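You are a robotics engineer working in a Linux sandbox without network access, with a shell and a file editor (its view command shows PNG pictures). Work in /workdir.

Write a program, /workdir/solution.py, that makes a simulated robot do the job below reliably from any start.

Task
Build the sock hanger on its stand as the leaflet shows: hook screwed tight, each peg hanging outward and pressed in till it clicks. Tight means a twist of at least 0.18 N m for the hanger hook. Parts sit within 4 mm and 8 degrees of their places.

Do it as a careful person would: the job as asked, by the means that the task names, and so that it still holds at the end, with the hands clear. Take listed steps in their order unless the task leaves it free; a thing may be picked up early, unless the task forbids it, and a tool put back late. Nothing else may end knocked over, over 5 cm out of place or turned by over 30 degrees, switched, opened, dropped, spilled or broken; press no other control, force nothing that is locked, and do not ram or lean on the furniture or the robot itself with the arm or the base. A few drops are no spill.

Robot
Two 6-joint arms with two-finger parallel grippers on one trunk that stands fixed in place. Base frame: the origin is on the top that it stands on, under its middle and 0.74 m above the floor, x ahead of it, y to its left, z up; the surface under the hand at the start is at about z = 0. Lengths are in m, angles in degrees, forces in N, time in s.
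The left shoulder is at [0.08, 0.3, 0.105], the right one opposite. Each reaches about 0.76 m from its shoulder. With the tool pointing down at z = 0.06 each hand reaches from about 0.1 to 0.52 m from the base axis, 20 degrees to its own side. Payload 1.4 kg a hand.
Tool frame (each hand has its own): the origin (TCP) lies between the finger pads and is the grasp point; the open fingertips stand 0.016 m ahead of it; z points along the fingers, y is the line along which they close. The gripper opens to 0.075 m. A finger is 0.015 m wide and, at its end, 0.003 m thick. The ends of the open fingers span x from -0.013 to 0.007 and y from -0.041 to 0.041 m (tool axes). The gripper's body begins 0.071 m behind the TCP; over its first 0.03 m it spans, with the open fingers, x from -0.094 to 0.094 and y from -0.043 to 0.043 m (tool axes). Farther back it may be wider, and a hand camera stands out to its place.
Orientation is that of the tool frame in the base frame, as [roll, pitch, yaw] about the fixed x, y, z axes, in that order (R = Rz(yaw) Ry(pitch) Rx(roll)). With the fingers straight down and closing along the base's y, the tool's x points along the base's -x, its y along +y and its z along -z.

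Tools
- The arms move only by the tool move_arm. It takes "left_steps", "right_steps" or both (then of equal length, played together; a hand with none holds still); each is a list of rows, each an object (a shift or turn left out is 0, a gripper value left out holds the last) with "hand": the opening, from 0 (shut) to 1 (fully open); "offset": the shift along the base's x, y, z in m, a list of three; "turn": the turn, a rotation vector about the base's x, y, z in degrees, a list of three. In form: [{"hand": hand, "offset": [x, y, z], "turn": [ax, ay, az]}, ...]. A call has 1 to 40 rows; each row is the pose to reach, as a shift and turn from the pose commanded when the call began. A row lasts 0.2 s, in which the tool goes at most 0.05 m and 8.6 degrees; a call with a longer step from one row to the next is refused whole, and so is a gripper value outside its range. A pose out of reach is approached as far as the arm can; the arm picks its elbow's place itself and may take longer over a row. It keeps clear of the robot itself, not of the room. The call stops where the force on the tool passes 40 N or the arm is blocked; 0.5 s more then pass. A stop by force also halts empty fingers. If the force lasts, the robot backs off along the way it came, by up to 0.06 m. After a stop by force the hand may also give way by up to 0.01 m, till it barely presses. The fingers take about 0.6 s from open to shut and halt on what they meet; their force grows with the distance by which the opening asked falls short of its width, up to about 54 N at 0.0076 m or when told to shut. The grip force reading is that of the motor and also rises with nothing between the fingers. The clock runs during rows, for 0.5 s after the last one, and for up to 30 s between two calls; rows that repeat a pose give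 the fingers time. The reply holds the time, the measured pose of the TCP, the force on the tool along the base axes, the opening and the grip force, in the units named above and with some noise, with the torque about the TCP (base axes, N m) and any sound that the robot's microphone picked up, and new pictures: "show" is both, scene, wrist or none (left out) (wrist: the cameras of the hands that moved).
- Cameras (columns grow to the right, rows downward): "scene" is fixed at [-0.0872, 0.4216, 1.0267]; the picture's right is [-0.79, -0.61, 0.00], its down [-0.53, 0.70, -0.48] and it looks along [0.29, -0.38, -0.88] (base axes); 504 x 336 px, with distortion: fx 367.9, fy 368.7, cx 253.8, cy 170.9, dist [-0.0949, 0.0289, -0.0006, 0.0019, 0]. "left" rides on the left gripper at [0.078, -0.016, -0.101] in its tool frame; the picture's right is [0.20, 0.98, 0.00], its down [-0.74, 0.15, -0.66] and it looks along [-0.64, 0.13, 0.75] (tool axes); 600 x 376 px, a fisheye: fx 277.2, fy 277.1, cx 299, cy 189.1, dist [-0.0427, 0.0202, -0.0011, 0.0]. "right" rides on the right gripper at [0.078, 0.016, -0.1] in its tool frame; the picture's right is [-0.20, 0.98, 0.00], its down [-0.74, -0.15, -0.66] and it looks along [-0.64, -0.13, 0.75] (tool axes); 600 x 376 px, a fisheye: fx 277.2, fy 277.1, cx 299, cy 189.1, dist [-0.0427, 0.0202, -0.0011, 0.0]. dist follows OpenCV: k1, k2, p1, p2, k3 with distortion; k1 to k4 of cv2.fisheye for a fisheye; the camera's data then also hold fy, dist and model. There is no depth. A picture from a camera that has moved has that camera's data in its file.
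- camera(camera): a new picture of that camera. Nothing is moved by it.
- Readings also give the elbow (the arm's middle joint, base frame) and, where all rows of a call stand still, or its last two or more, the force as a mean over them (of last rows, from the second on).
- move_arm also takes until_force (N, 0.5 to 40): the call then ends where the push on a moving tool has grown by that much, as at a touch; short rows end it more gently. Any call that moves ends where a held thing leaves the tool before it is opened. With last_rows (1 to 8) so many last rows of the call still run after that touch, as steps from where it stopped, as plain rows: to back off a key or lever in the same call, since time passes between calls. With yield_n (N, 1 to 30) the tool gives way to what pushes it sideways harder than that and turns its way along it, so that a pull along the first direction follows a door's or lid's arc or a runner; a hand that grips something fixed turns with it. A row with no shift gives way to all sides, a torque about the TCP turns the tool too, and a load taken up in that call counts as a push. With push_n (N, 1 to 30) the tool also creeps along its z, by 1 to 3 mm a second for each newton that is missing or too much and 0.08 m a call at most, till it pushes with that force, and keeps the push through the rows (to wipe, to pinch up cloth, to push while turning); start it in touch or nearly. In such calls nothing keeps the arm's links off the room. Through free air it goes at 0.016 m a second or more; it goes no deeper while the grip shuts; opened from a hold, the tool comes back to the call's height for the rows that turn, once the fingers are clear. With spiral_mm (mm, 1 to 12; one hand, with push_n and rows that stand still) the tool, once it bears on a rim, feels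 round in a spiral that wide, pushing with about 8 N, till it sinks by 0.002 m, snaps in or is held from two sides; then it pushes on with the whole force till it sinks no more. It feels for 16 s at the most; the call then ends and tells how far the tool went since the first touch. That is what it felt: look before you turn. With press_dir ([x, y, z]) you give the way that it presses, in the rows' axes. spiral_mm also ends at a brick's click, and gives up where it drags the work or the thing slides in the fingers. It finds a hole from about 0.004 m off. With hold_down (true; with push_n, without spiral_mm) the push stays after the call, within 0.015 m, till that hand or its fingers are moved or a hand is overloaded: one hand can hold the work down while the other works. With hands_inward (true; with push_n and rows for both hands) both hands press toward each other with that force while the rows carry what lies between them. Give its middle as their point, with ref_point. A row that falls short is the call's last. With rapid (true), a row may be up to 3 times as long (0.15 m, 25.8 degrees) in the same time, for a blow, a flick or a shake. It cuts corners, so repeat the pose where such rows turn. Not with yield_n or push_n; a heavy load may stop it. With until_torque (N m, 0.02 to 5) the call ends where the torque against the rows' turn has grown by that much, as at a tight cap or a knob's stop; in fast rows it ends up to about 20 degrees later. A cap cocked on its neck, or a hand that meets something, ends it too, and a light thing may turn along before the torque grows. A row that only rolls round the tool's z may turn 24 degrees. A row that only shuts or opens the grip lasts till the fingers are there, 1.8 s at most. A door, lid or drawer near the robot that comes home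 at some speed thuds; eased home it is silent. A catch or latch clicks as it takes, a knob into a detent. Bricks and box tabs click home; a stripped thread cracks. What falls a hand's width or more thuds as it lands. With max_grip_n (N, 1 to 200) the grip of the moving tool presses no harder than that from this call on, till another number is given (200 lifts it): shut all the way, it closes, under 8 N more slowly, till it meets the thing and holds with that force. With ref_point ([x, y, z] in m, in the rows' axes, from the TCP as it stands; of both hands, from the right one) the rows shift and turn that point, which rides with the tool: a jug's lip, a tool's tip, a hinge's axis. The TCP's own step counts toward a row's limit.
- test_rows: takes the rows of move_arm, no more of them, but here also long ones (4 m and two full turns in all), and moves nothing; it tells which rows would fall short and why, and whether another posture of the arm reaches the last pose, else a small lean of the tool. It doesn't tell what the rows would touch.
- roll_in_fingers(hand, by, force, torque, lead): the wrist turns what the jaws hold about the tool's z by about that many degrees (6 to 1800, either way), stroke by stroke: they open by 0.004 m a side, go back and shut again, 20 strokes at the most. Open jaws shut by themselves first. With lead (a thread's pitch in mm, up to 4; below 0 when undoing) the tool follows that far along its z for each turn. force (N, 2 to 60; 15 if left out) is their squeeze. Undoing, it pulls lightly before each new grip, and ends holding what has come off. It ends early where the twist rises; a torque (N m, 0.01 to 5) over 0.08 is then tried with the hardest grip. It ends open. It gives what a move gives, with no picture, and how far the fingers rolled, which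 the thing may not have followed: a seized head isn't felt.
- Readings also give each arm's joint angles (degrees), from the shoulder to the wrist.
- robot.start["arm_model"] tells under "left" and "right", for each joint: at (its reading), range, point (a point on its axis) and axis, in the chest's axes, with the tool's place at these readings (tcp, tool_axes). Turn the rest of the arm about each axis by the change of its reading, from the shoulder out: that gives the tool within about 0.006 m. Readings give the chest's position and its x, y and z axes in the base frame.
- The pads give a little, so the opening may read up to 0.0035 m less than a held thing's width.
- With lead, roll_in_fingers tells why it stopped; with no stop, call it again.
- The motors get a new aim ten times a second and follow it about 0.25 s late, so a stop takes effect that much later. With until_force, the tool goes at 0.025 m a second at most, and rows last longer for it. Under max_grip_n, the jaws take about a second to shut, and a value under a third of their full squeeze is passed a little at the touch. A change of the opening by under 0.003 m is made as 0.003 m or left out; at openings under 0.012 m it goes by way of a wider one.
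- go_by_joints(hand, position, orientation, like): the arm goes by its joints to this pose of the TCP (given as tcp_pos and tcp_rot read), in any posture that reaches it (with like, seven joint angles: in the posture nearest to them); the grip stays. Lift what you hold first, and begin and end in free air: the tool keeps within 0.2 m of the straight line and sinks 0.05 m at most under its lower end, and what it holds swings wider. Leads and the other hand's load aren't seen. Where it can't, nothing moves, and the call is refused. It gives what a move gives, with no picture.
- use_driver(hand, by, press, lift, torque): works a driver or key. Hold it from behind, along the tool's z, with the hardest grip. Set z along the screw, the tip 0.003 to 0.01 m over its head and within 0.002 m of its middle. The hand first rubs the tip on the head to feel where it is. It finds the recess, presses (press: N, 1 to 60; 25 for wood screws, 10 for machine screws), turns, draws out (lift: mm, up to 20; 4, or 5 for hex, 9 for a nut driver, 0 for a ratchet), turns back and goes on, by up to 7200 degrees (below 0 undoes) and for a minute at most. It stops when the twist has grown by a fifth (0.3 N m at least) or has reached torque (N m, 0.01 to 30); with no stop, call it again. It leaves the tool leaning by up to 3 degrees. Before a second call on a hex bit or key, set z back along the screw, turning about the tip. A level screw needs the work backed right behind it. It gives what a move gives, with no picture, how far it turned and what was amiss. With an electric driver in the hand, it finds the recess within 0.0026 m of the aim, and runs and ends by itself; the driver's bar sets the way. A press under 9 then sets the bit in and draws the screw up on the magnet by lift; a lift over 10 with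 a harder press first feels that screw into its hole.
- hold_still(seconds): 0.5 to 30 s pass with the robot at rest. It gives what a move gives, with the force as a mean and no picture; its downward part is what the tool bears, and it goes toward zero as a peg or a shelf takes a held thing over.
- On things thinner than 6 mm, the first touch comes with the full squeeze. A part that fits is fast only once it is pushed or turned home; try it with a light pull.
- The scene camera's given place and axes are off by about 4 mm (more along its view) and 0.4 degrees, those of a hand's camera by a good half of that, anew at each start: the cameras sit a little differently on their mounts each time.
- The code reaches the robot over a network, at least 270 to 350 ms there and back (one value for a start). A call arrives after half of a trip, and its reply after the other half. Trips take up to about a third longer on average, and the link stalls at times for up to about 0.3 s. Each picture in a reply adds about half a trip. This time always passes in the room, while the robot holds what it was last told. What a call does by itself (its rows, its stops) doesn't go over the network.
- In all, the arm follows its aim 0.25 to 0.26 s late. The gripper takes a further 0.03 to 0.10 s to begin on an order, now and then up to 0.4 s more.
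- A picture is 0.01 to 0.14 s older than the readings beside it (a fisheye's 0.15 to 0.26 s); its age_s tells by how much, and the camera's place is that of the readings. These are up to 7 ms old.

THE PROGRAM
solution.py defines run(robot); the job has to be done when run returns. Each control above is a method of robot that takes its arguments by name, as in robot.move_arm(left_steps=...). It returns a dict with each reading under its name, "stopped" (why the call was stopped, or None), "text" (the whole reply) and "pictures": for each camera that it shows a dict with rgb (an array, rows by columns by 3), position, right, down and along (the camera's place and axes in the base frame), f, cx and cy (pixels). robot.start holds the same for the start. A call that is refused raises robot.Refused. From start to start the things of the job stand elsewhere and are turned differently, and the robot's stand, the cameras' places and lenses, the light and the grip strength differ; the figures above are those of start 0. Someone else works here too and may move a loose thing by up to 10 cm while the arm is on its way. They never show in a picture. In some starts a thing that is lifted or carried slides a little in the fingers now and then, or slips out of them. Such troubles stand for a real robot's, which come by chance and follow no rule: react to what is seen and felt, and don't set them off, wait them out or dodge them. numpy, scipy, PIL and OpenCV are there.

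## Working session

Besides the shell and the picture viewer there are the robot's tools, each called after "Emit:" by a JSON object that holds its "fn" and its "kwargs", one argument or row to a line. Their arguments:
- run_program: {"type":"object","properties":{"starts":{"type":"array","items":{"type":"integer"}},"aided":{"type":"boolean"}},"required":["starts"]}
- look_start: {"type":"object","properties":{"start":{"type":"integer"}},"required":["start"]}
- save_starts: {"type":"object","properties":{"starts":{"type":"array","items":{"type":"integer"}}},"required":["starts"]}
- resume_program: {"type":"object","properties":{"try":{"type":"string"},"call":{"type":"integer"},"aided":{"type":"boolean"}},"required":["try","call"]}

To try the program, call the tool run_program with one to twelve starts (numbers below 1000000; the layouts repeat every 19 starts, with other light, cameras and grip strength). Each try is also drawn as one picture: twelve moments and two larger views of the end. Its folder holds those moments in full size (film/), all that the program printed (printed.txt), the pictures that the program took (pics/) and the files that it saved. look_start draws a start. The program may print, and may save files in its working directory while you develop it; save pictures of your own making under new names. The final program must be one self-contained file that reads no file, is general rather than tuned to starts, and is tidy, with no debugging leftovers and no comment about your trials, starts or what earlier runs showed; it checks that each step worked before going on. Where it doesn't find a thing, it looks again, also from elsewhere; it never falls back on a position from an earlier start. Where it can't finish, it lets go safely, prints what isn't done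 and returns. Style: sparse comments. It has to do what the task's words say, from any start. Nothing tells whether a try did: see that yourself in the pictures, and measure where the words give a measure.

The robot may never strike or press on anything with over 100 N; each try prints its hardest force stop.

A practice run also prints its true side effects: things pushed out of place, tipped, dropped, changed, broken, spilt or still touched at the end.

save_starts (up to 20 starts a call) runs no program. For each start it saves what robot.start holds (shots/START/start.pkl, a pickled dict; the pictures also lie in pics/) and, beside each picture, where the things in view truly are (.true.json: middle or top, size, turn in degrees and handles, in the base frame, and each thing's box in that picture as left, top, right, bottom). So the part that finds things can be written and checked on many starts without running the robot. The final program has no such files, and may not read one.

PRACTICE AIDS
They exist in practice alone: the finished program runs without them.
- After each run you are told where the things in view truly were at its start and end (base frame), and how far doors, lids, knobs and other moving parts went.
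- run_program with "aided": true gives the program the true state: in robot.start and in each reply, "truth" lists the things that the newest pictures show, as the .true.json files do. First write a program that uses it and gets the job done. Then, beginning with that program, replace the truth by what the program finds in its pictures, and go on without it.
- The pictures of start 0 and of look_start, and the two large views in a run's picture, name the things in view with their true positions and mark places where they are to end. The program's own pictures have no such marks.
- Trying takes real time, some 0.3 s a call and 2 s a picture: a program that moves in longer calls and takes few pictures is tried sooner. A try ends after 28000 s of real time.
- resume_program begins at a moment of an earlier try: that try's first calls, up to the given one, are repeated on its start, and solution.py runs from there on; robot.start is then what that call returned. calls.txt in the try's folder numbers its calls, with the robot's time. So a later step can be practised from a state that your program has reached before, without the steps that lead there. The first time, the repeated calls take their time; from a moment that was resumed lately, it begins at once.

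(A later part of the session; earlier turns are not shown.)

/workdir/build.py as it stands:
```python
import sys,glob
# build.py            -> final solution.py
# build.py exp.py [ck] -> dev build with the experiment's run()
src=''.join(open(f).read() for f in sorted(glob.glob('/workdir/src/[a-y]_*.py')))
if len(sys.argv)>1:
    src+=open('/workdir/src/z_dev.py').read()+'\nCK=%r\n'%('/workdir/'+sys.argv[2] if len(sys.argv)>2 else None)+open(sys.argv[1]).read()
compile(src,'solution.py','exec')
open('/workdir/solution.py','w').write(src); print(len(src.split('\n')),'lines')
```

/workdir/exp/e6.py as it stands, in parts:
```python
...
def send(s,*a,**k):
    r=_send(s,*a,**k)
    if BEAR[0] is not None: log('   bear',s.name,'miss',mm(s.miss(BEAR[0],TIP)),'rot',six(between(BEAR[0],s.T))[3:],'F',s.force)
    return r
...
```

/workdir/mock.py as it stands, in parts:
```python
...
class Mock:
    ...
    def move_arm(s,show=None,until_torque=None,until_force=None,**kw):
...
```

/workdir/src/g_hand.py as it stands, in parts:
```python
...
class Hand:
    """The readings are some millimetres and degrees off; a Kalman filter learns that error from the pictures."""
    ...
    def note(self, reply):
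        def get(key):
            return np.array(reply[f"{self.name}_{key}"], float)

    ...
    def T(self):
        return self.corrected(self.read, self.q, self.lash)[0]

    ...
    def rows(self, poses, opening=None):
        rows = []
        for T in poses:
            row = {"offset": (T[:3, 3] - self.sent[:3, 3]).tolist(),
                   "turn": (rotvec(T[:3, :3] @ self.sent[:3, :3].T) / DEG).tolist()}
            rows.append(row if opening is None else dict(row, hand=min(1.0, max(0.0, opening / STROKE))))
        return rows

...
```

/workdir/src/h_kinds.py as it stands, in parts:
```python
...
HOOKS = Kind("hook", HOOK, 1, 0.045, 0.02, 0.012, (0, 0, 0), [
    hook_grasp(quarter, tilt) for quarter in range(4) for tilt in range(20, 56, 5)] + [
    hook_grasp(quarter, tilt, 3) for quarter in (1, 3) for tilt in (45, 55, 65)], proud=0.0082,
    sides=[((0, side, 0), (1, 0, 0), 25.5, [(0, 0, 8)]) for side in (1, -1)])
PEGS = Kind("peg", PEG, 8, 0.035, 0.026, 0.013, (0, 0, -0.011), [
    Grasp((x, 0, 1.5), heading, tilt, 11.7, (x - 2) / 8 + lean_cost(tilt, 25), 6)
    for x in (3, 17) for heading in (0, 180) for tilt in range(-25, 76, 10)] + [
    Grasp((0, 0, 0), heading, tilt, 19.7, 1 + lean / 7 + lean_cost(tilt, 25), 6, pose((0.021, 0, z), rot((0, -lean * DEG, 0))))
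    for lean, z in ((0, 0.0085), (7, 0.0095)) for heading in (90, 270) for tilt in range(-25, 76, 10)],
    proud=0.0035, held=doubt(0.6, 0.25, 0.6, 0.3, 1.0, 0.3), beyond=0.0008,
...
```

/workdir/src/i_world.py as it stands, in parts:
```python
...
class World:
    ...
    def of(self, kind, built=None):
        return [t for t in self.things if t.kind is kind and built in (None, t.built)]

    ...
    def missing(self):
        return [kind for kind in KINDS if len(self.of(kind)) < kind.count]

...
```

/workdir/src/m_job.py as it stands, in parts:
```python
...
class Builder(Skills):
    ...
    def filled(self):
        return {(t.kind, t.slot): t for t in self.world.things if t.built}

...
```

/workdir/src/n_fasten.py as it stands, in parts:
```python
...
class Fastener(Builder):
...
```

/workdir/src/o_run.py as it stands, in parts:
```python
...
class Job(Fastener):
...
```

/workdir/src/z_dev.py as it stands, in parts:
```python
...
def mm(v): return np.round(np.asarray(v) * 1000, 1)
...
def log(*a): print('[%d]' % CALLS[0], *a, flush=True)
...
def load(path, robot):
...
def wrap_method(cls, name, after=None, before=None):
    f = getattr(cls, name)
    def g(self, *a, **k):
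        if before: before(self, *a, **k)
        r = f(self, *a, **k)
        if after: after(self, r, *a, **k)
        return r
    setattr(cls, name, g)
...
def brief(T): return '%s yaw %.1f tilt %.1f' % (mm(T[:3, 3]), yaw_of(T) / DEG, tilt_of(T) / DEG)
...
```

```bash
cd /workdir && for r in runs/*; do n=$(grep -cE "PLAN" $r/printed.txt 2>/dev/null); echo "== $r plans=$n"; grep -hE "Setback|SLID" $r/printed.txt | head -6; done 2>/dev/null | tail -90
```

```text
== runs/002_start0 plans=0
== runs/003_start0 plans=0
== runs/004_start0 plans=0
== runs/005_start0 plans=0
== runs/006_start0 plans=0
== runs/006_start1 plans=0
== runs/006_start2 plans=0
== runs/007_start3 plans=0
== runs/007_start4 plans=0
== runs/008_start0 plans=0
== runs/009_start0 plans=8
== runs/010_start0 plans=0
== runs/011_start0 plans=2
== runs/012_start0 plans=0
== runs/013_start1 plans=0
== runs/013_start2 plans=0
== runs/014_start1 plans=0
== runs/014_start2 plans=3
== runs/015_start20 plans=12
== runs/015_start21 plans=24
== runs/016_start24 plans=28
Setback: the peg is not where it was.
[406]    SLID [  4.   -0.1  -4.3   0.1 -10.3  -0. ] 0.47
Setback: the peg is not where it was.
Setback: the peg is not where it was.
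Setback: the peg is not where it was.
Setback: the peg is not where it was.
== runs/016_start32 plans=0
Setback: the stand, the leaflet or the peg rack can't be found.
Setback: the stand, the leaflet or the peg rack can't be found.
Setback: the stand, the leaflet or the peg rack can't be found.
Setback: the stand, the leaflet or the peg rack can't be found.
Setback: the stand, the leaflet or the peg rack can't be found.
Setback: the stand, the leaflet or the peg rack can't be found.
== runs/020_start28 plans=18
Setback: the left arm was stopped: stopped in row 25 (left hand): the arm was blocked (arm near the robot's body); the commanded pose is now the measured one.
Setback: the arm was missed by the fingers.
Setback: the arm was missed by the fingers.
Setback: a place is out of reach.
Setback: the arm was missed by the fingers.
Setback: the arm was missed by the fingers.
== runs/020_start32 plans=24
Setback: the arm is not where it was.
Setback: the arm was missed by the fingers.
Setback: a peg did not click.
Setback: the peg is not where it was.
Setback: a peg can't be found.
Setback: a peg can't be found.
== runs/021_start0 plans=0
== runs/022_start0 plans=0
== runs/023_start47 plans=26
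Setback: the arm lies otherwise than it seemed.
Setback: the arm is not where it was.
[341]    SLID [-0.5  0.3 -0.3 -1.5  1.   0.9] 0.47
Setback: the right hand does not get to its place.
Setback: the peg is not where it was.
Setback: the peg is not where it was.
== runs/023_start51 plans=21
Setback: a peg did not click.
Setback: a peg did not click.
Setback: a peg did not click.
Setback: a peg did not click.
Setback: a peg did not click.
Setback: a place is out of reach.
== runs/024_start18 plans=0
== runs/024_start47 plans=0
== runs/025_start18 plans=0
== runs/025_start47 plans=0
== runs/026_start56 plans=27
Setback: the arm lies otherwise than it seemed.
[522]    SLID [-7.2 -0.2  2.6 -0.1  7.9 -0. ] 0.49
Setback: the peg does not go in.
Setback: the peg is not where it was.
Setback: no way to get the next peg to its place.
Setback: no way to get the next peg to its place.
== runs/026_start66 plans=28
Setback: the peg does not go in.
Setback: the peg does not go in.
```

```bash
cd /workdir && cat src/i_world.py src/l_choose.py
```

```text
# ---------------------------------------------------------------- what stands where

ON_TABLE = doubt(8, 8, 0.15, 0.1, 0.1, 10)
ASKEW = doubt(4, 4, 4, 7, 7, 7)
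GLIMPSED = 0.3


def on_table(spots):
    return (spots[:, 0] > 0.0) & (spots[:, 0] < 0.75) & (np.abs(spots[:, 1]) < 0.8)


class Thing:
    """A part or a fixture. While it is held, T is its pose in the tool's frame; racked is its pose in the rack's;
    others are further poses that it may be in; offset is how far it is felt to be from where it is seen."""

    def __init__(self, shape, T, kind=None, cov=None):
        self.shape, self.T, self.kind, self.cov = shape, T, kind, cov
        self.racked = self.taken = self.grasp = self.hand = self.slot = None
        self.fast = self.borne = self.askew = False
        self.sure, self.tried, self.others, self.offset = 0.0, [], [], np.zeros(3)

    @property
    def built(self):
        return self.slot is not None

    def middle(self):
        return apply(self.T, self.shape.middle)

    def felt(self):
        return pose(self.offset) @ self.T

    def hold(self):
        """Its grasp as it really is."""
        grasp = copy.copy(self.grasp)
        grasp.T = inv(self.T)
        return grasp

    def body(self, cov):
        """For fitting; the doubt is along upright axes through its middle."""
        return Body(self.shape, self.T, cov, pivot=inv(self.T) @ flat(*self.middle(), yaw_of(self.T)))


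class World:
    def __init__(self, hands):
        self.hands, self.things, self.lost = hands, [], []
        self.stand = self.leaflet = self.rack = None
        self.sides = np.array([-0.42, 0.42])

    def other(self, hand):
        return self.hands[hand is self.hands[0]]

    def of(self, kind, built=None):
        return [t for t in self.things if t.kind is kind and built in (None, t.built)]

    def fixtures(self):
        return [t for t in (self.stand, self.leaflet, self.rack) if t]

    def standing(self, but=()):
        return [t for t in self.fixtures() + self.things if t.hand is None and t not in but]

    def blockers(self, but=()):
        return [Body(t.shape, t.T) for t in self.standing(but)]

    def mask_robot(self, view, camera, hands):
        view.free[view.cover([(s, inv(camera) @ T) for h in hands for s, T in h.links()], 1)] = 0

    def find_sides(self, view):
        """How far the table is seen to go to the right and to the left; a wall may stand there."""
        x, y = np.mgrid[0.0:0.7:0.01, -1.0:1.0:0.005]
        uv = view.project(apply(inv(view.T), np.stack([x, y, 0 * x], -1)))
        r, g, b = np.log(view.sample(view.soft, uv) + 6).transpose(2, 0, 1)
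        free = view.is_free(uv)
        middle = free & (np.abs(y) < 0.3) & (x < 0.45)
        wood = free & (np.abs(r - b - np.median((r - b)[middle])) < 0.15) & (np.abs(r - g - np.median((r - g)[middle])) < 0.07)
        table = y[0][wood.sum(0) >= np.maximum(5, 0.35 * free.sum(0))]
        if len(table):
            self.sides = np.array([min(self.sides[0], table.min()), max(self.sides[1], table.max())])

    def scan(self, view, eye, shape, places, yaws, cov, tries=4):
        """The best fit of something that stands on the table at one of many places."""
        use = np.flatnonzero(shape.N1[:, 2] + shape.N2[:, 2] > (0.3 if shape is STAND else -2))
        use = use[::1 + len(use) // 90]
        M, found = inv(eye.T) @ batch_poses(np.c_[places, np.zeros((len(places), 4))]), []
        for yaw in yaws:
            R = rot(UP * yaw)
            gain = nearness(view, M, shape.P[use] @ R.T, shape.along[use] @ R.T, None, 2.0)
            for _ in range(tries):
                k = np.argmax(gain)
                found.append((gain[k], flat(*places[k], 0, yaw)))
                gain[norm(places - places[k], axis=1) < 0.02] = 0
        bodies = [Body(shape, T, cov) for _, T in sorted(found, key=lambda f: -f[0])[:2 * tries]]
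        body = max(bodies, key=lambda b: search(view, eye, [b], b, self.blockers(), count=60, rounds=5, blur=3))
        body.prior = body.T.copy()
        refine(view, eye, [body], self.blockers())
        return body

    def find_fixtures(self, view, eye):
        def grid(x0, x1, y0, y1, step):
            return np.mgrid[x0:x1:step, y0:y1:step].reshape(2, -1).T

        if not self.stand:
            body = self.scan(view, eye, STAND, grid(0.2, 0.62, -0.45, 0.5, 0.007), np.array([0, 30, -30]) * DEG,
                             doubt(6, 6, 0.1, 0.01, 0.01, 12))
            if body.score < 0.55:
                return
            self.stand = Thing(STAND, flat(*body.T[:2, 3], 0, wrap(yaw_of(body.T), 90 * DEG)))
        x, y = self.stand.T[:2, 3]
        if not self.leaflet:
            body = self.scan(view, eye, LEAFLET, grid(x + 0.08, x + 0.3, y - 0.25, y + 0.25, 0.005),
                             np.arange(-15, 16, 2) * DEG, doubt(4, 4, 0.1, 0.01, 0.01, 1.5))
            if body.score < 0.4:
                return
            self.leaflet = Thing(LEAFLET, flat(*body.T[:2, 3], 0, yaw_of(body.T)), cov=doubt(3, 3, 0.1, 0.1, 0.1, 0.7))
        if not self.rack:
            self.find_rack(view, eye)

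    def unexplained(self, view, eye, colour, but=()):
        """The pixels of a colour that nothing known accounts for."""
        known = [(t.shape, t.T) for t in self.standing(but) if t.shape.colour == colour or t is self.leaflet]
        known += [(t.shape, t.hand.T @ t.T) for t in self.things if t.hand]
        return (view.colour(colour) > 0.5) & (view.free > 0) & ~view.cover([(s, inv(eye.T) @ T) for s, T in known], 2)

    def find_rack(self, view, eye):
        v, u = np.nonzero(self.unexplained(view, eye, "yellow"))
        spots = view.on_level(eye.T, np.c_[u, v], 0.055)[:, :2] if len(u) else np.zeros((0, 2))
        spots = spots[on_table(spots)]
        if len(spots) < 60:
            return
        shapes = [(RACK, np.eye(4)), (HOOK, HOOK_ON_RACK)] + [(PEG, L) for L in PEGS_IN_RACK]
        middle, cov = shift(0.05, 0.075, 0), doubt(20, 30, 0.1, 0.01, 0.01, 7)
        bodies = [Body(shapes, flat(*np.median(spots, 0), 0, yaw) @ inv(middle), cov, pivot=middle)
                  for yaw in np.arange(0, 360, 15) * DEG]
        bodies = sorted(bodies, key=lambda b: -search(view, eye, [b], b, count=80, rounds=3, blur=3))[:4]
        for body in bodies:
            body.prior = body.T.copy()
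            search(view, eye, [body], body, cov=doubt(6, 25, 0.1, 0.01, 0.01, 3), blur=3)
        body = max(bodies, key=lambda b: refine(view, eye, [b]))
        if body.score > 0.35:
            self.rack = Thing(RACK, flat(*body.T[:2, 3], 0, yaw_of(body.T)), cov=doubt(4, 4, 0.1, 0.1, 0.1, 1))
            for shape, L in shapes[1:]:
                self.things.append(Thing(shape, self.rack.T @ L, PEGS if shape is PEG else HOOKS))
                self.things[-1].racked, self.things[-1].sure = L, 0.8

    def judge(self, view, eye, body, blob, blockers):
        """How well a fitted body explains a patch of colour and the edges in it, and how much of it shows."""
        whole = view.cover(body.placed(eye))
        own = whole & (view.free > 0) & (blob | ~view.cover([p for b in blockers for p in b.placed(eye)], 2))
        drawn = np.ones(blob.shape, np.uint8)
        for part in edge_points(view, eye, [body], blockers)[0]:
            u, v = np.rint(part[2]).astype(int).T
            drawn[v, u] = 0
        near = cv2.distanceTransform(drawn, cv2.DIST_L2, 3)
        edges = view.edge_pixels() & (cv2.dilate(blob.astype(np.uint8), np.ones((3, 3))) > 0) & (view.free > 0)
        explained = np.mean(near[edges] < 3) if edges.any() else 0.0
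        match = (body.score * explained * (own & blob).sum() / max(1, (own | blob).sum())) ** (1 / 3)
        return match, (own & blob).sum() / max(1, whole.sum())

    def rests(self, kind):
        """How a part may lie on the table: as it was laid out, or on any side once one of its kind may have fallen."""
        racked = kind in (HOOKS, PEGS)
        if any(t.kind is kind and (racked or t.taken is not None) for t in self.lost):
            return kind.rests
        return [] if racked else kind.rests[:1]

    def lookalikes(self, thing):
        if thing.kind is not ARMS:
            return []
        poses = [ARMS.rested(thing.T, rest) for rest in self.rests(ARMS) if rest is not ARMS.nearest_rest(thing.T)]
        return poses + [swung(T, thing.middle(), math.pi) for T in poses + [thing.T]]

    def identify(self, view, eye, blob, kinds, but=()):
        """The part that fits a patch of colour best, resting on the table or lying askew near where one was lost."""
        v, u = np.nonzero(blob)
        blockers, best, solid = self.blockers(but), (0.0, None), Obstacles((t.shape, t.T) for t in self.fixtures())
        props = Obstacles((t.shape, t.T) for t in self.standing(but))
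        for kind in kinds:
            trials, rests = [], self.rests(kind)
            for rest in rests:
                middle = apply(rest, kind.shape.middle)
                spots = view.on_level(eye.T, np.c_[u, v], middle[2])[:, :2]
                centre = spots.mean(0)
                pixel = norm(np.r_[centre, 0] - eye.T[:3, 3]) / view.f[0]
                if not on_table(centre[None])[0] or not 0.3 < norm(spots - centre, axis=1).max() / kind.shape.radius < 2.2:
                    continue
                for yaw in np.arange(0, kind.period + 1e-6 if rest is kind.rests[0] else 7, 15 * DEG)[:24]:
                    thing = Thing(kind.shape, flat(*centre, 0, yaw) @ shift(-middle[0], -middle[1], 0) @ rest, kind)
                    body = thing.body(ON_TABLE)
                    trials.append((search(view, eye, [body], body, count=40, rounds=3, blur=max(2.0, 0.004 / pixel)), thing, body))
            trials = sorted(trials, key=lambda t: -t[0])[:4 + len(rests)]
            for old in self.lost[-4:] if view.fisheye else ():
                if old.kind is kind and view.cover([(kind.shape, inv(eye.T) @ old.T)], 8)[blob].any():
                    for _ in range(4):
                        thing = Thing(kind.shape, old.T, kind)
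                        body, thing.askew = thing.body(ASKEW), True
                        trials.append((search(view, eye, [body], body, blockers, blur=8), thing, body))
            for _, thing, body in trials:
                body.prior = body.T.copy()
                search(view, eye, [body], body, blockers, 0.15 * body.cov, count=60, rounds=5, blur=3)
                refine(view, eye, [body], blockers, reaches=(3, 2))
                match, shown = self.judge(view, eye, body, blob, blockers)
                if thing.askew:
                    match -= 0.03 + max(0.0, -0.003 - lowest([(kind.shape, body.T)])) / 0.01
                    match -= props.gap([(kind.shape, body.T)], 0.005) > 0.004
                elif view.fisheye and solid.gap([(kind.shape, body.T)], 0.001, -0.003) < -0.003:
                    match -= 0.2
                if match > best[0]:
                    thing.T, thing.sure = body.T, match * min(1.0, shown + 0.15)
                    thing.others = self.lookalikes(thing)
                    if len(rests) > 1 and not view.fisheye:
                        thing.sure = min(thing.sure, GLIMPSED)
                    best = match, thing
        return best[1] if best[0] > 0.6 else None

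    def discover(self, view, eye):
        """Adds the parts that show in a picture and are missing or only guessed at so far."""
        still = Body([], eye.T)
        for colour in HUES + ("white",) * view.fisheye:
            kinds = [k for k in KINDS if k.shape.colour == colour and sum(t.sure > 0.7 for t in self.of(k)) < k.count]
            if not any(map(self.rests, kinds)):
                continue
            guessed = [t for t in self.things if t.kind in kinds and t.sure <= 0.7]
            n, labels, stats, _ = cv2.connectedComponentsWithStats(self.unexplained(view, still, colour, guessed).astype(np.uint8))
            for k in sorted(range(1, n), key=lambda k: -stats[k, 4])[:12]:
                thing = self.identify(view, still, labels == k, kinds, guessed) if stats[k, 4] >= 25 else None
                if thing:
                    self.add(thing)

    def add(self, thing):
        same = [t for t in self.things if t.shape.colour == thing.shape.colour and t.hand is None
                and (Obstacles([(t.shape, t.T)]).gap([(thing.shape, thing.T)]) < 0 or norm(t.middle() - thing.middle()) < 0.02)]
        if all(t.sure < thing.sure and not t.built for t in same):
            self.things = [t for t in self.things if t not in same] + [thing]
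            if len(self.of(thing.kind)) > thing.kind.count:
                self.things.remove(min(self.of(thing.kind, False), key=lambda t: t.sure))

    def lose(self, thing):
        self.things.remove(thing)
        self.lost.append(thing)

    def missing(self):
        return [kind for kind in KINDS if len(self.of(kind)) < kind.count]

    def complete(self):
        return all(sum(t.sure > 0.7 for t in self.of(k)) == k.count for k in KINDS)


# ---------------------------------------------------------------- choosing what goes where, and with which hand

DETOUR = 8.0


class Planner:
    """Costs of picking and placing one kind of part, in the world as it stands. Goals are (pose, cost) pairs."""

    def __init__(self, world, kind, caution=1.0):
        self.world, self.kind, self.caution, self.known = world, kind, caution, {}
        self.ways = [(hand, grasp) for grasp in kind.grasps for hand in world.hands]

    def cost(self, hand, grasp, T, rise, *but):
        if (hand, but) not in self.known:
            self.known[hand, but] = obstacles(self.world, hand, but, True)
        key = hand, grasp, but, T.tobytes()
            c = strain(hand, T @ grasp.T, grasp.open, self.known[hand, but], rise, self.caution)
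            self.known[key] = math.inf if c is None else c + 0.2 * abs(hand.chain.solve(T @ grasp.T)[5])

    def in_the_way(self, T):
        """The loose things that a part would touch as it is lowered to T."""
        if T.tobytes() not in self.known:
            path = [(self.kind.shape, raised(T, dz)) for dz in (0, 0.01, 0.02)]
            self.known[T.tobytes()] = {t for t in self.world.things if not t.built and t.hand is None
                                       and Obstacles([(t.shape, t.T)]).gap(path, 0.006) < 0.005 * self.caution}
        return self.known[T.tobytes()]

    def picking(self, hand, grasp, thing):
        if grasp.rough and grasp.rest[2, :3] @ thing.T[2, :3] < 0.9:
            return math.inf
        again = sum(h is hand and g.name[:2] == grasp.name[:2] for h, g in thing.tried)
        return self.cost(hand, grasp, thing.T, self.kind.lift, thing) + again ** 2

    def placing(self, hand, grasp, goals, thing, *gone):
        best, but = (math.inf, None), gone + (thing,) * int(thing.hand is None and thing.T[2, 3] > 0.065)
        for k, (T, extra) in enumerate(() if grasp.rough else goals):
            if extra < best[0] and self.in_the_way(T) <= {thing}:
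                best = min(best, (extra + self.cost(hand, grasp, T, self.kind.entry + 0.006, *but), k), key=lambda b: b[0])
        return best

    def direct(self, thing, goals, *gone):
        best = math.inf, None, None
        for hand, grasp in self.ways:
            if grasp.cost >= best[0]:
                break
            c = math.inf if grasp.rough else grasp.cost + self.picking(hand, grasp, thing)
            if c < best[0]:
                c += self.placing(hand, grasp, goals, thing, *gone)[0]
                best = min(best, (c, hand, grasp), key=lambda b: b[0])
        return best

    def best_ways(self, cost, count):
        found = []
        for hand, grasp in self.ways:
            if len(found) >= count and grasp.cost > sorted(f[0] for f in found)[count - 1]:
                break
            found.append((grasp.cost + cost(hand, grasp), hand, grasp))
        return sorted((f for f in found if f[0] < math.inf), key=lambda f: f[0])[:count]

    def spots(self, thing, rests):
        """Free places on the table, with room to fall over; the nearest to the way from the part to the stand first."""
        kind, start = self.kind, (thing.hand.T @ thing.T if thing.hand else thing.T)[:2, 3]
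        places = np.mgrid[0.12:0.5:0.035, -0.5:0.55:0.035].reshape(2, -1).T
        height = 2 * max(apply(rest, kind.shape.middle)[2] for rest in rests)
        places = places[norm(places - self.world.stand.T[:2, 3], axis=1) > 0.19 + height]
        length = norm(places - start, axis=1) + norm(places - self.world.stand.T[:2, 3], axis=1)
        around, room = obstacles(self.world, but=[thing]), max(0.025, height)
        for place in places[np.argsort(length)]:
            if around.gap([(ROOM, shift(*place, 0))], 0.01) > 0.001:
                for rest in rests:
                    centred = shift(*(apply(rest, kind.shape.middle) * [-1, -1, 0])) @ rest
                    for yaw in np.arange(0, max(kind.period, 0.1) if rest is kind.rests[0] else 6.2, 20 * DEG):
                        T = flat(*place, 0, yaw) @ centred
                        if around.gap([(kind.shape, T)], room + 0.001) > room:
                            yield T

    def relay(self, thing, firsts, seconds):
        """Where to set a part down so that it can be taken in one of the second ways."""
        best, found = (math.inf, None, None, None), 0

        def cheapest(ways, T):
            out = math.inf, None, None
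            for c, hand, grasp in ways:
                if c < out[0]:
                    out = min(out, (c + self.cost(hand, grasp, T, self.kind.lift, thing), hand, grasp), key=lambda b: b[0])
            return out

        for rest in self.kind.rests:
            ones, twos = ([w for w in ways if w[2].suits(rest)] for ways in (firsts, seconds))
            for T in itertools.islice(self.spots(thing, [rest]), 900 * bool(ones and twos)):
                second = cheapest(twos, T)[0]
                if second < best[0]:
                    first, hand, grasp = cheapest(ones, T)
                    found += first < math.inf
                    best = min(best, (first + second, hand, grasp, T), key=lambda b: b[0])
                found += 0.02 * (found > 0)
                if found > 20:
                    break
            if found:
                break
        return best[1:]

    def topple(self, thing, firsts):
        """Where to set an overturned arm on its edge, so that it falls on to the next side toward its bottom."""
        rest = ARMS.nearest_rest(thing.T)
        edges = [pose(R=rot((way * 55 * DEG, 0, 0))) @ rest for way in (1, -1)]
        for T in self.spots(thing, [raised(E, -lowest([(ARM, E)])) for E in edges if E[2, 2] > rest[2, 2]]):
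            for _, hand, grasp in firsts:
                if self.cost(hand, grasp, raised(T, 0.005), 0.02, thing) < 1.0:
                    return hand, grasp, T
        return None, None, None

    def detour(self, thing, firsts, goals):
        if self.kind is ARMS and tilt_of(thing.T) > 45 * DEG:
            return self.topple(thing, firsts)
        move = self.relay(thing, firsts, self.best_ways(lambda hand, grasp: self.placing(hand, grasp, goals, thing)[0], 16))
        if move[0] is None and all(grasp.rough for _, _, grasp in firsts):
            return self.relay(thing, firsts, [(grasp.cost, hand, grasp) for hand, grasp in self.ways if not grasp.rough])
        return move

    def shuffle(self, thing, slot, slots):
        """Which loosely seated peg to move on into an empty slot, so that a peg from afar can follow it into its own."""
        seated = {t.slot: t for t in self.world.of(self.kind, True) if not t.fast}
        moves, todo = {k: (self.direct(thing, slots[k], t)[0], None) for k, t in seated.items()}, set(seated) | {slot}
        moves[slot] = math.inf, None
        while True:
            here = min(todo, key=lambda k: moves[k][0])
            if here == slot or moves[here][0] == math.inf:
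                return moves[slot][1]
            todo.remove(here)
            for k in todo:
                cost, hand, grasp = self.direct(seated[here], slots[k], *[seated[k]] if k in seated else [])
                moves[k] = min(moves[k], (moves[here][0] + cost + 3, (seated[here], hand, grasp)), key=lambda m: m[0])

    def next_move(self, slots, empty, busy):
        """The part, hand, grasp and slot to go on with, and where to set the part down on the way, if need be."""
        things = self.world.of(self.kind, False)
        if not things:
            raise Trouble(f"a {self.kind.name} can't be found")
        plans = [[self.direct(t, slots[slot]) for slot in empty] for t in things]
        costs = np.minimum(DETOUR, [[p[0] for p in row] for row in plans])

        def urgency(pair):
            near = norm((things[pair[0]].middle() - self.world.stand.middle())[:2])
            return 100 * (costs[pair] >= DETOUR) + 0.3 * costs[pair] + 10 * min(near, 0.25) + (plans[pair[0]][pair[1]][1] is not busy)

        pairs = [(things[i], empty[j], *plans[i][j]) for i, j in sorted(zip(*linear_sum_assignment(costs)), key=urgency)]
        for thing, slot, cost, hand, grasp in pairs:
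            move = (thing, hand, grasp) if cost < 2 * DETOUR else self.shuffle(thing, slot, slots) if self.kind is PEGS else None
            if move:
                return *move, slot, None
        for thing, slot, *_ in pairs:
            firsts = self.best_ways(lambda hand, grasp: self.picking(hand, grasp, thing), 16)
            hand, grasp, spot = self.detour(thing, firsts, slots[slot])
            if hand:
                return thing, hand, grasp, slot, spot
        if self.caution > 0.5:
            return Planner(self.world, self.kind, 0.4).next_move(slots, empty, busy)
        raise Trouble(f"no way to get the next {self.kind.name} to its place")
```

```bash
cd /workdir && cat > exp/e7.py <<'EOF'
exec(compile(open.__self__ and '', '', 'exec')) if False else None
EOF
cp exp/e6.py exp/e7.py && cat >> exp/e7.py <<'EOF'
# practice: let go of parts in mid-air to exercise the recovery; no screwing or pressing
PLANS={0:{('arm',2):0.0,('arm',5):0.5,('arm',9):0.75,('hook',1):0.5,('peg',3):0.3,('peg',8):0.65},
       1:{('arm',3):0.3,('arm',8):0.6,('hook',1):0.25,('peg',2):0.0,('peg',6):0.5}}
DROPS={}; COUNT={}; ARMED=[None]
def drop(hand):
    log('INJECT drop',hand.thing.kind.name,brief(hand.T@hand.thing.T))
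    w=hand.thing.grasp.width
    r=hand.robot.move_arm(**{hand.name+'_steps':hand.rows([hand.sent]*3,w+0.012)}); hand.note(r)
    hand.send([hand.sent]*2,0.0)
    log('INJECT still held')
def after_pick(s,r,hand,thing,grasp):
    k=thing.kind.name; COUNT[k]=COUNT.get(k,0)+1
    f=DROPS.pop((k,COUNT[k]),None)
    if f==0.0: drop(hand)
    else: ARMED[0]=f
wrap_method(Skills,'pick',after_pick)
_send2=Hand.send
def send2(s,poses,*a,**k):
    poses=list(poses)
    if ARMED[0] and s.thing and len(poses)>=4:
        f,ARMED[0]=ARMED[0],None
        _send2(s,poses[:max(1,round(f*len(poses)))]); drop(s)
    return _send2(s,poses,*a,**k)
Hand.send=send2
def no_screw(s): s.filled[HOOKS,0].fast=True
def no_press(s):
    for t in s.world.of(PEGS): t.fast=True
Fastener.screw=no_screw; Fastener.press_pegs=no_press; Fastener.straighten=lambda s: None
_begin=Job.begin
def begin(s):
    _begin(s); DROPS.update(PLANS[int(s.world.stand.T[1,3]<0.15)])
Job.begin=begin
wrap_method(Skills,'hunt',lambda s,r,c: log('HUNT done',[k.name for k in s.world.missing()]),lambda s,c: log('HUNT',mm(c)))
EOF
cat lg.sh; python3 build.py exp/e7.py; python3 - <<'EOF'
import json,glob
for k in range(19):
    f=sorted(glob.glob(f'/workdir/shots/{k}/pics/*scene.true.json'))
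    d=json.load(open(f[0]))
    L=d if isinstance(d,list) else d.get('things',d)
    s=[t for t in L if 'stand' in t.get('name','')]
    print(k,[(t['name'],t.get('middle') or t.get('top')) for t in s])
EOF
```

```text
#!/bin/bash
# compact log: lg.sh run [grep-v pattern]
sed -E 's/ (stand|leaf|rack|peg|hook|hub|arm|cover):[0-9.]+\/[0-9]+( |$)/ /g; s/ (stand|leaf|rack|peg|hook|hub|arm|cover):[0-9.]+\/[0-9]+( |$)/ /g; s/ (stand|leaf|rack|peg|hook|hub|arm|cover):[0-9.]+\/[0-9]+( |$)/ /g; s/  +/ /g' runs/$1*/printed.txt | grep -v "head pan" | cut -c1-170
2634 lines
0 []
1 []
2 []
3 []
4 []
5 []
6 []
7 []
8 []
9 []
10 []
11 []
12 []
13 []
14 []
15 []
16 []
17 []
18 []
```

Emit:
{"fn": "run_program", "kwargs": {
  "starts": [107,111]
}}

```text
start 107: the program ran to its end; ended at 2473 s after 864 calls; force stops 0; side effects: none; picture: runs/027_start107/film.png
truly, at the start (base frame, m): hanger hub middle [0.255, -0.209, 0.031], turned -110.0 degrees; hub cover middle [0.411, -0.194, 0.009], turned -115.0 degrees; hanger arm middle [0.268, 0.451, 0.008], turned -120.0 degrees; hanger arm middle [0.337, 0.438, 0.008], turned -97.0 degrees; hanger arm middle [0.385, 0.468, 0.008], turned -91.0 degrees; hanger arm middle [0.439, 0.458, 0.008], turned -77.0 degrees; hanger arm middle [0.16, 0.547, 0.008], turned -71.0 degrees; hanger arm middle [0.266, 0.601, 0.008], turned -100.0 degrees; hanger arm middle [0.374, 0.621, 0.008], turned -69.0 degrees; hanger arm middle [0.442, 0.617, 0.008], turned -100.0 degrees; hanger hook middle [0.437, 0.015, 0.054], turned -104.0 degrees; sock peg middle [0.224, 0.113, 0.042], turned -104.0 degrees; sock peg middle [0.273, 0.101, 0.042], turned -104.0 degrees; sock peg middle [0.322, 0.089, 0.042], turned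 -104.0 degrees; sock peg middle [0.37, 0.078, 0.042], turned -104.0 degrees; sock peg middle [0.208, 0.043, 0.042], turned -104.0 degrees
truly, at the end (base frame, m): hanger hub middle [0.38, 0.27, 0.101], turned -91.0 degrees; hub cover middle [0.411, -0.194, 0.009], turned -115.0 degrees; hanger arm middle [0.404, 0.484, 0.008], turned 0.0 degrees; hanger arm middle [0.381, 0.194, 0.097], turned -89.0 degrees; hanger arm middle [0.38, 0.345, 0.097], turned 91.0 degrees; hanger arm middle [0.434, 0.217, 0.097], turned -44.0 degrees; hanger arm middle [0.281, 0.185, 0.006], turned 165.0 degrees; hanger arm middle [0.23, 0.467, 0.006], turned -32.0 degrees; hanger arm middle [0.327, 0.323, 0.097], turned 136.0 degrees; hanger arm middle [0.305, 0.272, 0.097], turned 178.0 degrees; hanger hook middle [0.437, 0.015, 0.054], turned -104.0 degrees; sock peg middle [0.225, 0.112, 0.042], turned -106.0 degrees; sock peg middle [0.273, 0.101, 0.042], turned -104.0 degrees; sock peg middle [0.322, 0.089, 0.042], turned -104.0 degrees; sock peg middle [0.37, 0.078, 0.042], turned -104.0 degrees; sock peg middle [0.208, 0.043, 0.042], turned -104.0 degrees
rm:0.65/132[ 0.  0. -2.7 0.3 -0.7 0.3] 0.2s
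[848]    part off [-0.7 -0.9 13.3 -0.2 -0.  -0.4] tip 13.3 F [ 1.7 -0.4 -0.7] M [0.04 0.03 0.01] lag [ 1.  -0.9  2.7]
[850] look left eye [-0.2  0.1  0.1 -0.  -0.   0. ] stand:0.87/236 leaf:0.54/119 rack:0.96/32 arm:0.93/124 hub:0.73/203 arm:0.85/215 *arm:0.61/134[-0.  0.2 -2.6 0.1 -0.8 0.2] 0.2s
[850]    part off [ 0.8  0.   7.4  0.1 -0.5  0.2] tip 7.4 F [ 0.3 -0.1  1.3] M [0.04 0.1  0.03] lag [-0.2 -0.9 -0.7]
[851] look left eye [-0.1  0.  -0.1  0.   0.  -0. ] stand:0.88/236 leaf:0.55/120 rack:0.96/32 arm:0.93/123 hub:0.74/203 arm:0.85/215 *arm:0.61/132[-0.1 0.1 -2.6 0.1 -0.6 0.3] 0.2s
[851]    part off [ 0.8  0.1  7.3  0.2 -0.6  0.1] tip 7.3 F [ 2.7 -0.4  5.8] M [ 0.04  0.3  -0.01] lag [-2.8 -0.5 -7.4]
[851]    wiggle
[852] look left eye [-0.1  0.5 -0.2 -0.  -0.  -0. ] stand:0.88/233 leaf:0.53/120 rack:0.90/31 arm:0.93/126 hub:0.77/205 arm:0.86/214 *arm:0.60/132[-0.1 0.1 -2.7 0.2 -0.5 0.3] 0.2s
[852]    part off [ 0.7  0.   7.4 -0.3 -1.2  0.4] tip 7.5 F [-1.5  0.3  4.4] M [-0.02  0.2  -0.03] lag [-2.8 -1.1 -8.1]
[852]    wiggle
[853] look left eye [ 0.  -0.1 -0.   0.  -0.  -0. ] stand:0.89/233 leaf:0.53/121 rack:0.96/32 arm:0.93/122 hub:0.75/205 arm:0.87/214 *arm:0.60/132[-0.1 0.1 -2.6 0.1 -0.5 0.4] 0.2s
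[853]    part off [ 0.8  0.   7.4  0.1 -1.2  0. ] tip 7.4 F [-0.6  0.   4.2] M [0.   0.24 0.  ] lag [-3.4 -0.6 -8.1]
[853]    part off [ 0.8  0.   7.4  0.1 -1.2  0. ] tip 7.4 F [-0.6  0.   4.2] M [0.   0.24 0.  ] lag [-3.4 -0.6 -8.1]
Setback: the arm does not go in.
[856] SET DOWN arm [354.2 480.    0. ] yaw 0.0 tilt 0.0
[857] look left eye [-0.   0.2  0.2  0.  -0.3 -0. ] stand:0.61/120 leaf:0.61/97 arm:0.78/56 *arm:0.76/135[-0.1 0.3 -2.3 0.2 -0.5 0.1] 0.1s
[863] look left eye [ 0.2  0.3  0.1 -0.  -0.1  0.1] stand:0.66/118 leaf:0.64/103 arm:0.69/69 arm:0.72/241[ 0.1 0.6 -1.  5.3 -1.8 -0.2] 0.2s
[863]    released arm [358.1 482.2  -1.5] yaw 0.4 tilt 6.2
[864] CHECKPOINT end real 4795s sim 2472.4
[864] stand [379.1 267.7   0. ] yaw 0.3 tilt 0.0
[864]    arm 1 [379.9 297.1  89.6] yaw 91.4 tilt 0.1
[864]    arm 5 [379.7 236.6  89.4] yaw -88.2 tilt 1.1
[864]    arm 3 [349.5 266.8  89. ] yaw 177.7 tilt 0.4
[864]    hub 0 [379.5 267.2  70.8] yaw 44.8 tilt 0.1
[864]    arm 6 [401.  246.1  88.8] yaw -44.1 tilt 0.4
[864]    arm 2 [358.5 289.2  88.8] yaw 136.2 tilt 0.3
Not done: placing 3 arm(s), placing 1 cover(s), placing 1 hook(s), tightening the hook, placing 8 peg(s), pressing 8 peg(s) in, straightening the hanger.

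start 111: the program ran to its end; ended at 527 s after 198 calls; force stops 0; side effects: none; picture: runs/027_start111/film.png
truly, at the start (base frame, m): hanger hub middle [0.207, -0.482, 0.031], turned -114.0 degrees; hub cover middle [0.533, -0.456, 0.009], turned -106.0 degrees; hanger arm middle [0.259, 0.104, 0.008], turned -72.0 degrees; hanger arm middle [0.279, 0.227, 0.008], turned -94.0 degrees; hanger arm middle [0.348, 0.226, 0.008], turned -127.0 degrees; hanger arm middle [0.444, 0.197, 0.008], turned -57.0 degrees; hanger arm middle [0.171, 0.284, 0.008], turned -121.0 degrees; hanger arm middle [0.254, 0.383, 0.008], turned -105.0 degrees; hanger arm middle [0.51, 0.363, 0.008], turned -112.0 degrees; hanger arm middle [0.427, 0.398, 0.008], turned -60.0 degrees; hanger hook middle [0.417, -0.205, 0.054], turned -63.0 degrees; sock peg middle [0.191, -0.268, 0.042], turned -63.0 degrees; sock peg middle [0.235, -0.245, 0.042], turned -63.0 degrees; sock peg middle [0.28, -0.223, 0.042], turned -63.0 degrees; sock peg middle [0.325, -0.2, 0.042], turned -63.0 degrees; sock peg middle [0.223, -0.332, 0.042], turned -63.0 degrees
truly, at the end (base frame, m): hanger hub middle [0.38, 0.02, 0.101], turned 0.0 degrees; hub cover middle [0.533, -0.456, 0.009], turned -106.0 degrees; hanger arm middle [0.38, -0.055, 0.097], turned -90.0 degrees; hanger arm middle [0.455, 0.02, 0.097], turned 0.0 degrees; hanger arm middle [0.326, -0.033, 0.097], turned -136.0 degrees; hanger arm middle [0.433, -0.033, 0.097], turned -45.0 degrees; hanger arm middle [0.433, 0.074, 0.097], turned 45.0 degrees; hanger arm middle [0.325, 0.073, 0.097], turned 135.0 degrees; hanger arm middle [0.304, 0.019, 0.097], turned -180.0 degrees; hanger arm middle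 [0.386, 0.142, 0.006], turned 168.0 degrees; hanger hook middle [0.417, -0.205, 0.054], turned -63.0 degrees; sock peg middle [0.191, -0.268, 0.042], turned -63.0 degrees; sock peg middle [0.235, -0.245, 0.042], turned -63.0 degrees; sock peg middle [0.28, -0.223, 0.042], turned -63.0 degrees; sock peg middle [0.325, -0.2, 0.042], turned -63.0 degrees; sock peg middle [0.223, -0.332, 0.042], turned -63.0 degrees
 -0.3] tip 26.6 F [-1.  -0.4 -0.5] M [-0.02 -0.02 -0.05] lag [-0.9  0.7 -1.9]
[191] look right eye [-0.  -0.3  0.   0.   0.   0. ] stand:0.89/243 leaf:0.78/72 arm:0.85/145 arm:1.00/3 arm:0.77/216 arm:0.85/50 hub:0.79/319 arm:0.85/221 *arm:0.80/100[-0.6 -0.1 -0.7 0.2 -0.2 -0.2] 0.3s
[191]    part off [-0.6  0.7 16.1 -0.   0.3  0.1] tip 16.1 F [1.3 0.5 0.5] M [-0.05 -0.02 -0.02] lag [ 0.6  1.1 -0.1]
[193] look right eye [ 0.1 -0.   0.2  0.  -0.1  0. ] stand:0.87/229 leaf:0.80/64 arm:0.87/12 arm:0.89/160 arm:0.88/18 arm:0.78/213 arm:0.85/61 hub:0.79/327 arm:0.81/220 *arm:0.76/77[-0.6 -0.2 -0.6 0.1 -0.3 -0.1] 0.3s
[193]    part off [ 0.3 -0.3  4.   0.2  0.3  0.1] tip 4.0 F [1.5 1.2 0.8] M [-0.03  0.01  0.  ] lag [1.5 0.4 2.4]
[194] look right eye [ 0.1 -0.2 -0.2 -0.1  0.   0. ] stand:0.86/208 leaf:0.82/53 arm:0.89/21 arm:0.89/155 arm:0.88/24 arm:0.76/211 arm:0.85/60 hub:0.80/332 arm:0.85/210 *arm:0.81/54[-0.9 -0.2 -0.7 0. -0. -0.1] 0.2s
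[194]    part off [ 1.1 -0.3 -0.2  0.2  0.1  0.1] tip -0.2 F [1.5 1.8 1.8] M [-0.06  0.04 -0.01] lag [-0.9  0.3  0.2]
[197] look right eye [-0.2 -0.7 -0.1  0.1  0.   0. ] stand:0.92/267 leaf:0.76/91 arm:0.91/78 arm:0.77/222 arm:1.00/10 hub:0.80/289 arm:0.88/222 arm:0.78/204[-0.4 -0.6 -0.6 -0.6 0.2 0.1] 0.3s
[197]    released arm [408.6  36.5  89.9] yaw 45.1 tilt 0.5
[197]    HOME? arm 6 [ 1.1 -0.4 -0.7 -0.4  0.3  0. ] True
Setback: no way to get the next arm to its place.
Setback: no way to get the next arm to its place.
Setback: no way to get the next arm to its place.
Setback: no way to get the next arm to its place.
Setback: no way to get the next arm to its place.
Setback: no way to get the next arm to its place.
Setback: no way to get the next arm to its place.
Setback: no way to get the next arm to its place.
Setback: no way to get the next arm to its place.
[198] CHECKPOINT end real 778s sim 526.5
[198] stand [387.   14.9   0. ] yaw -0.3 tilt 0.0
[198]    arm 2 [366.   -7.   89.9] yaw -136.2 tilt 1.1
[198]    arm 0 [364.9  36.   90. ] yaw 134.8 tilt 0.7
[198]    arm 1 [356.9  14.4  90.1] yaw 179.8 tilt 0.7
[198]    arm 6 [408.6  36.5  89.9] yaw 45.1 tilt 0.5
[198]    arm 5 [416.6  14.7  90. ] yaw -0.2 tilt 0.5
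[198]    arm 3 [387.1 -14.3  89.6] yaw -90.4 tilt 0.7
[198]    hub 0 [386.3  14.7  70.6] yaw 135.1 tilt 0.2
[198]    arm 4 [408.2  -5.7  89.7] yaw -45.1 tilt 0.9
Not done: placing 1 arm(s), placing 1 cover(s), placing 1 hook(s), tightening the hook, placing 8 peg(s), pressing 8 peg(s) in, straightening the hanger.
```

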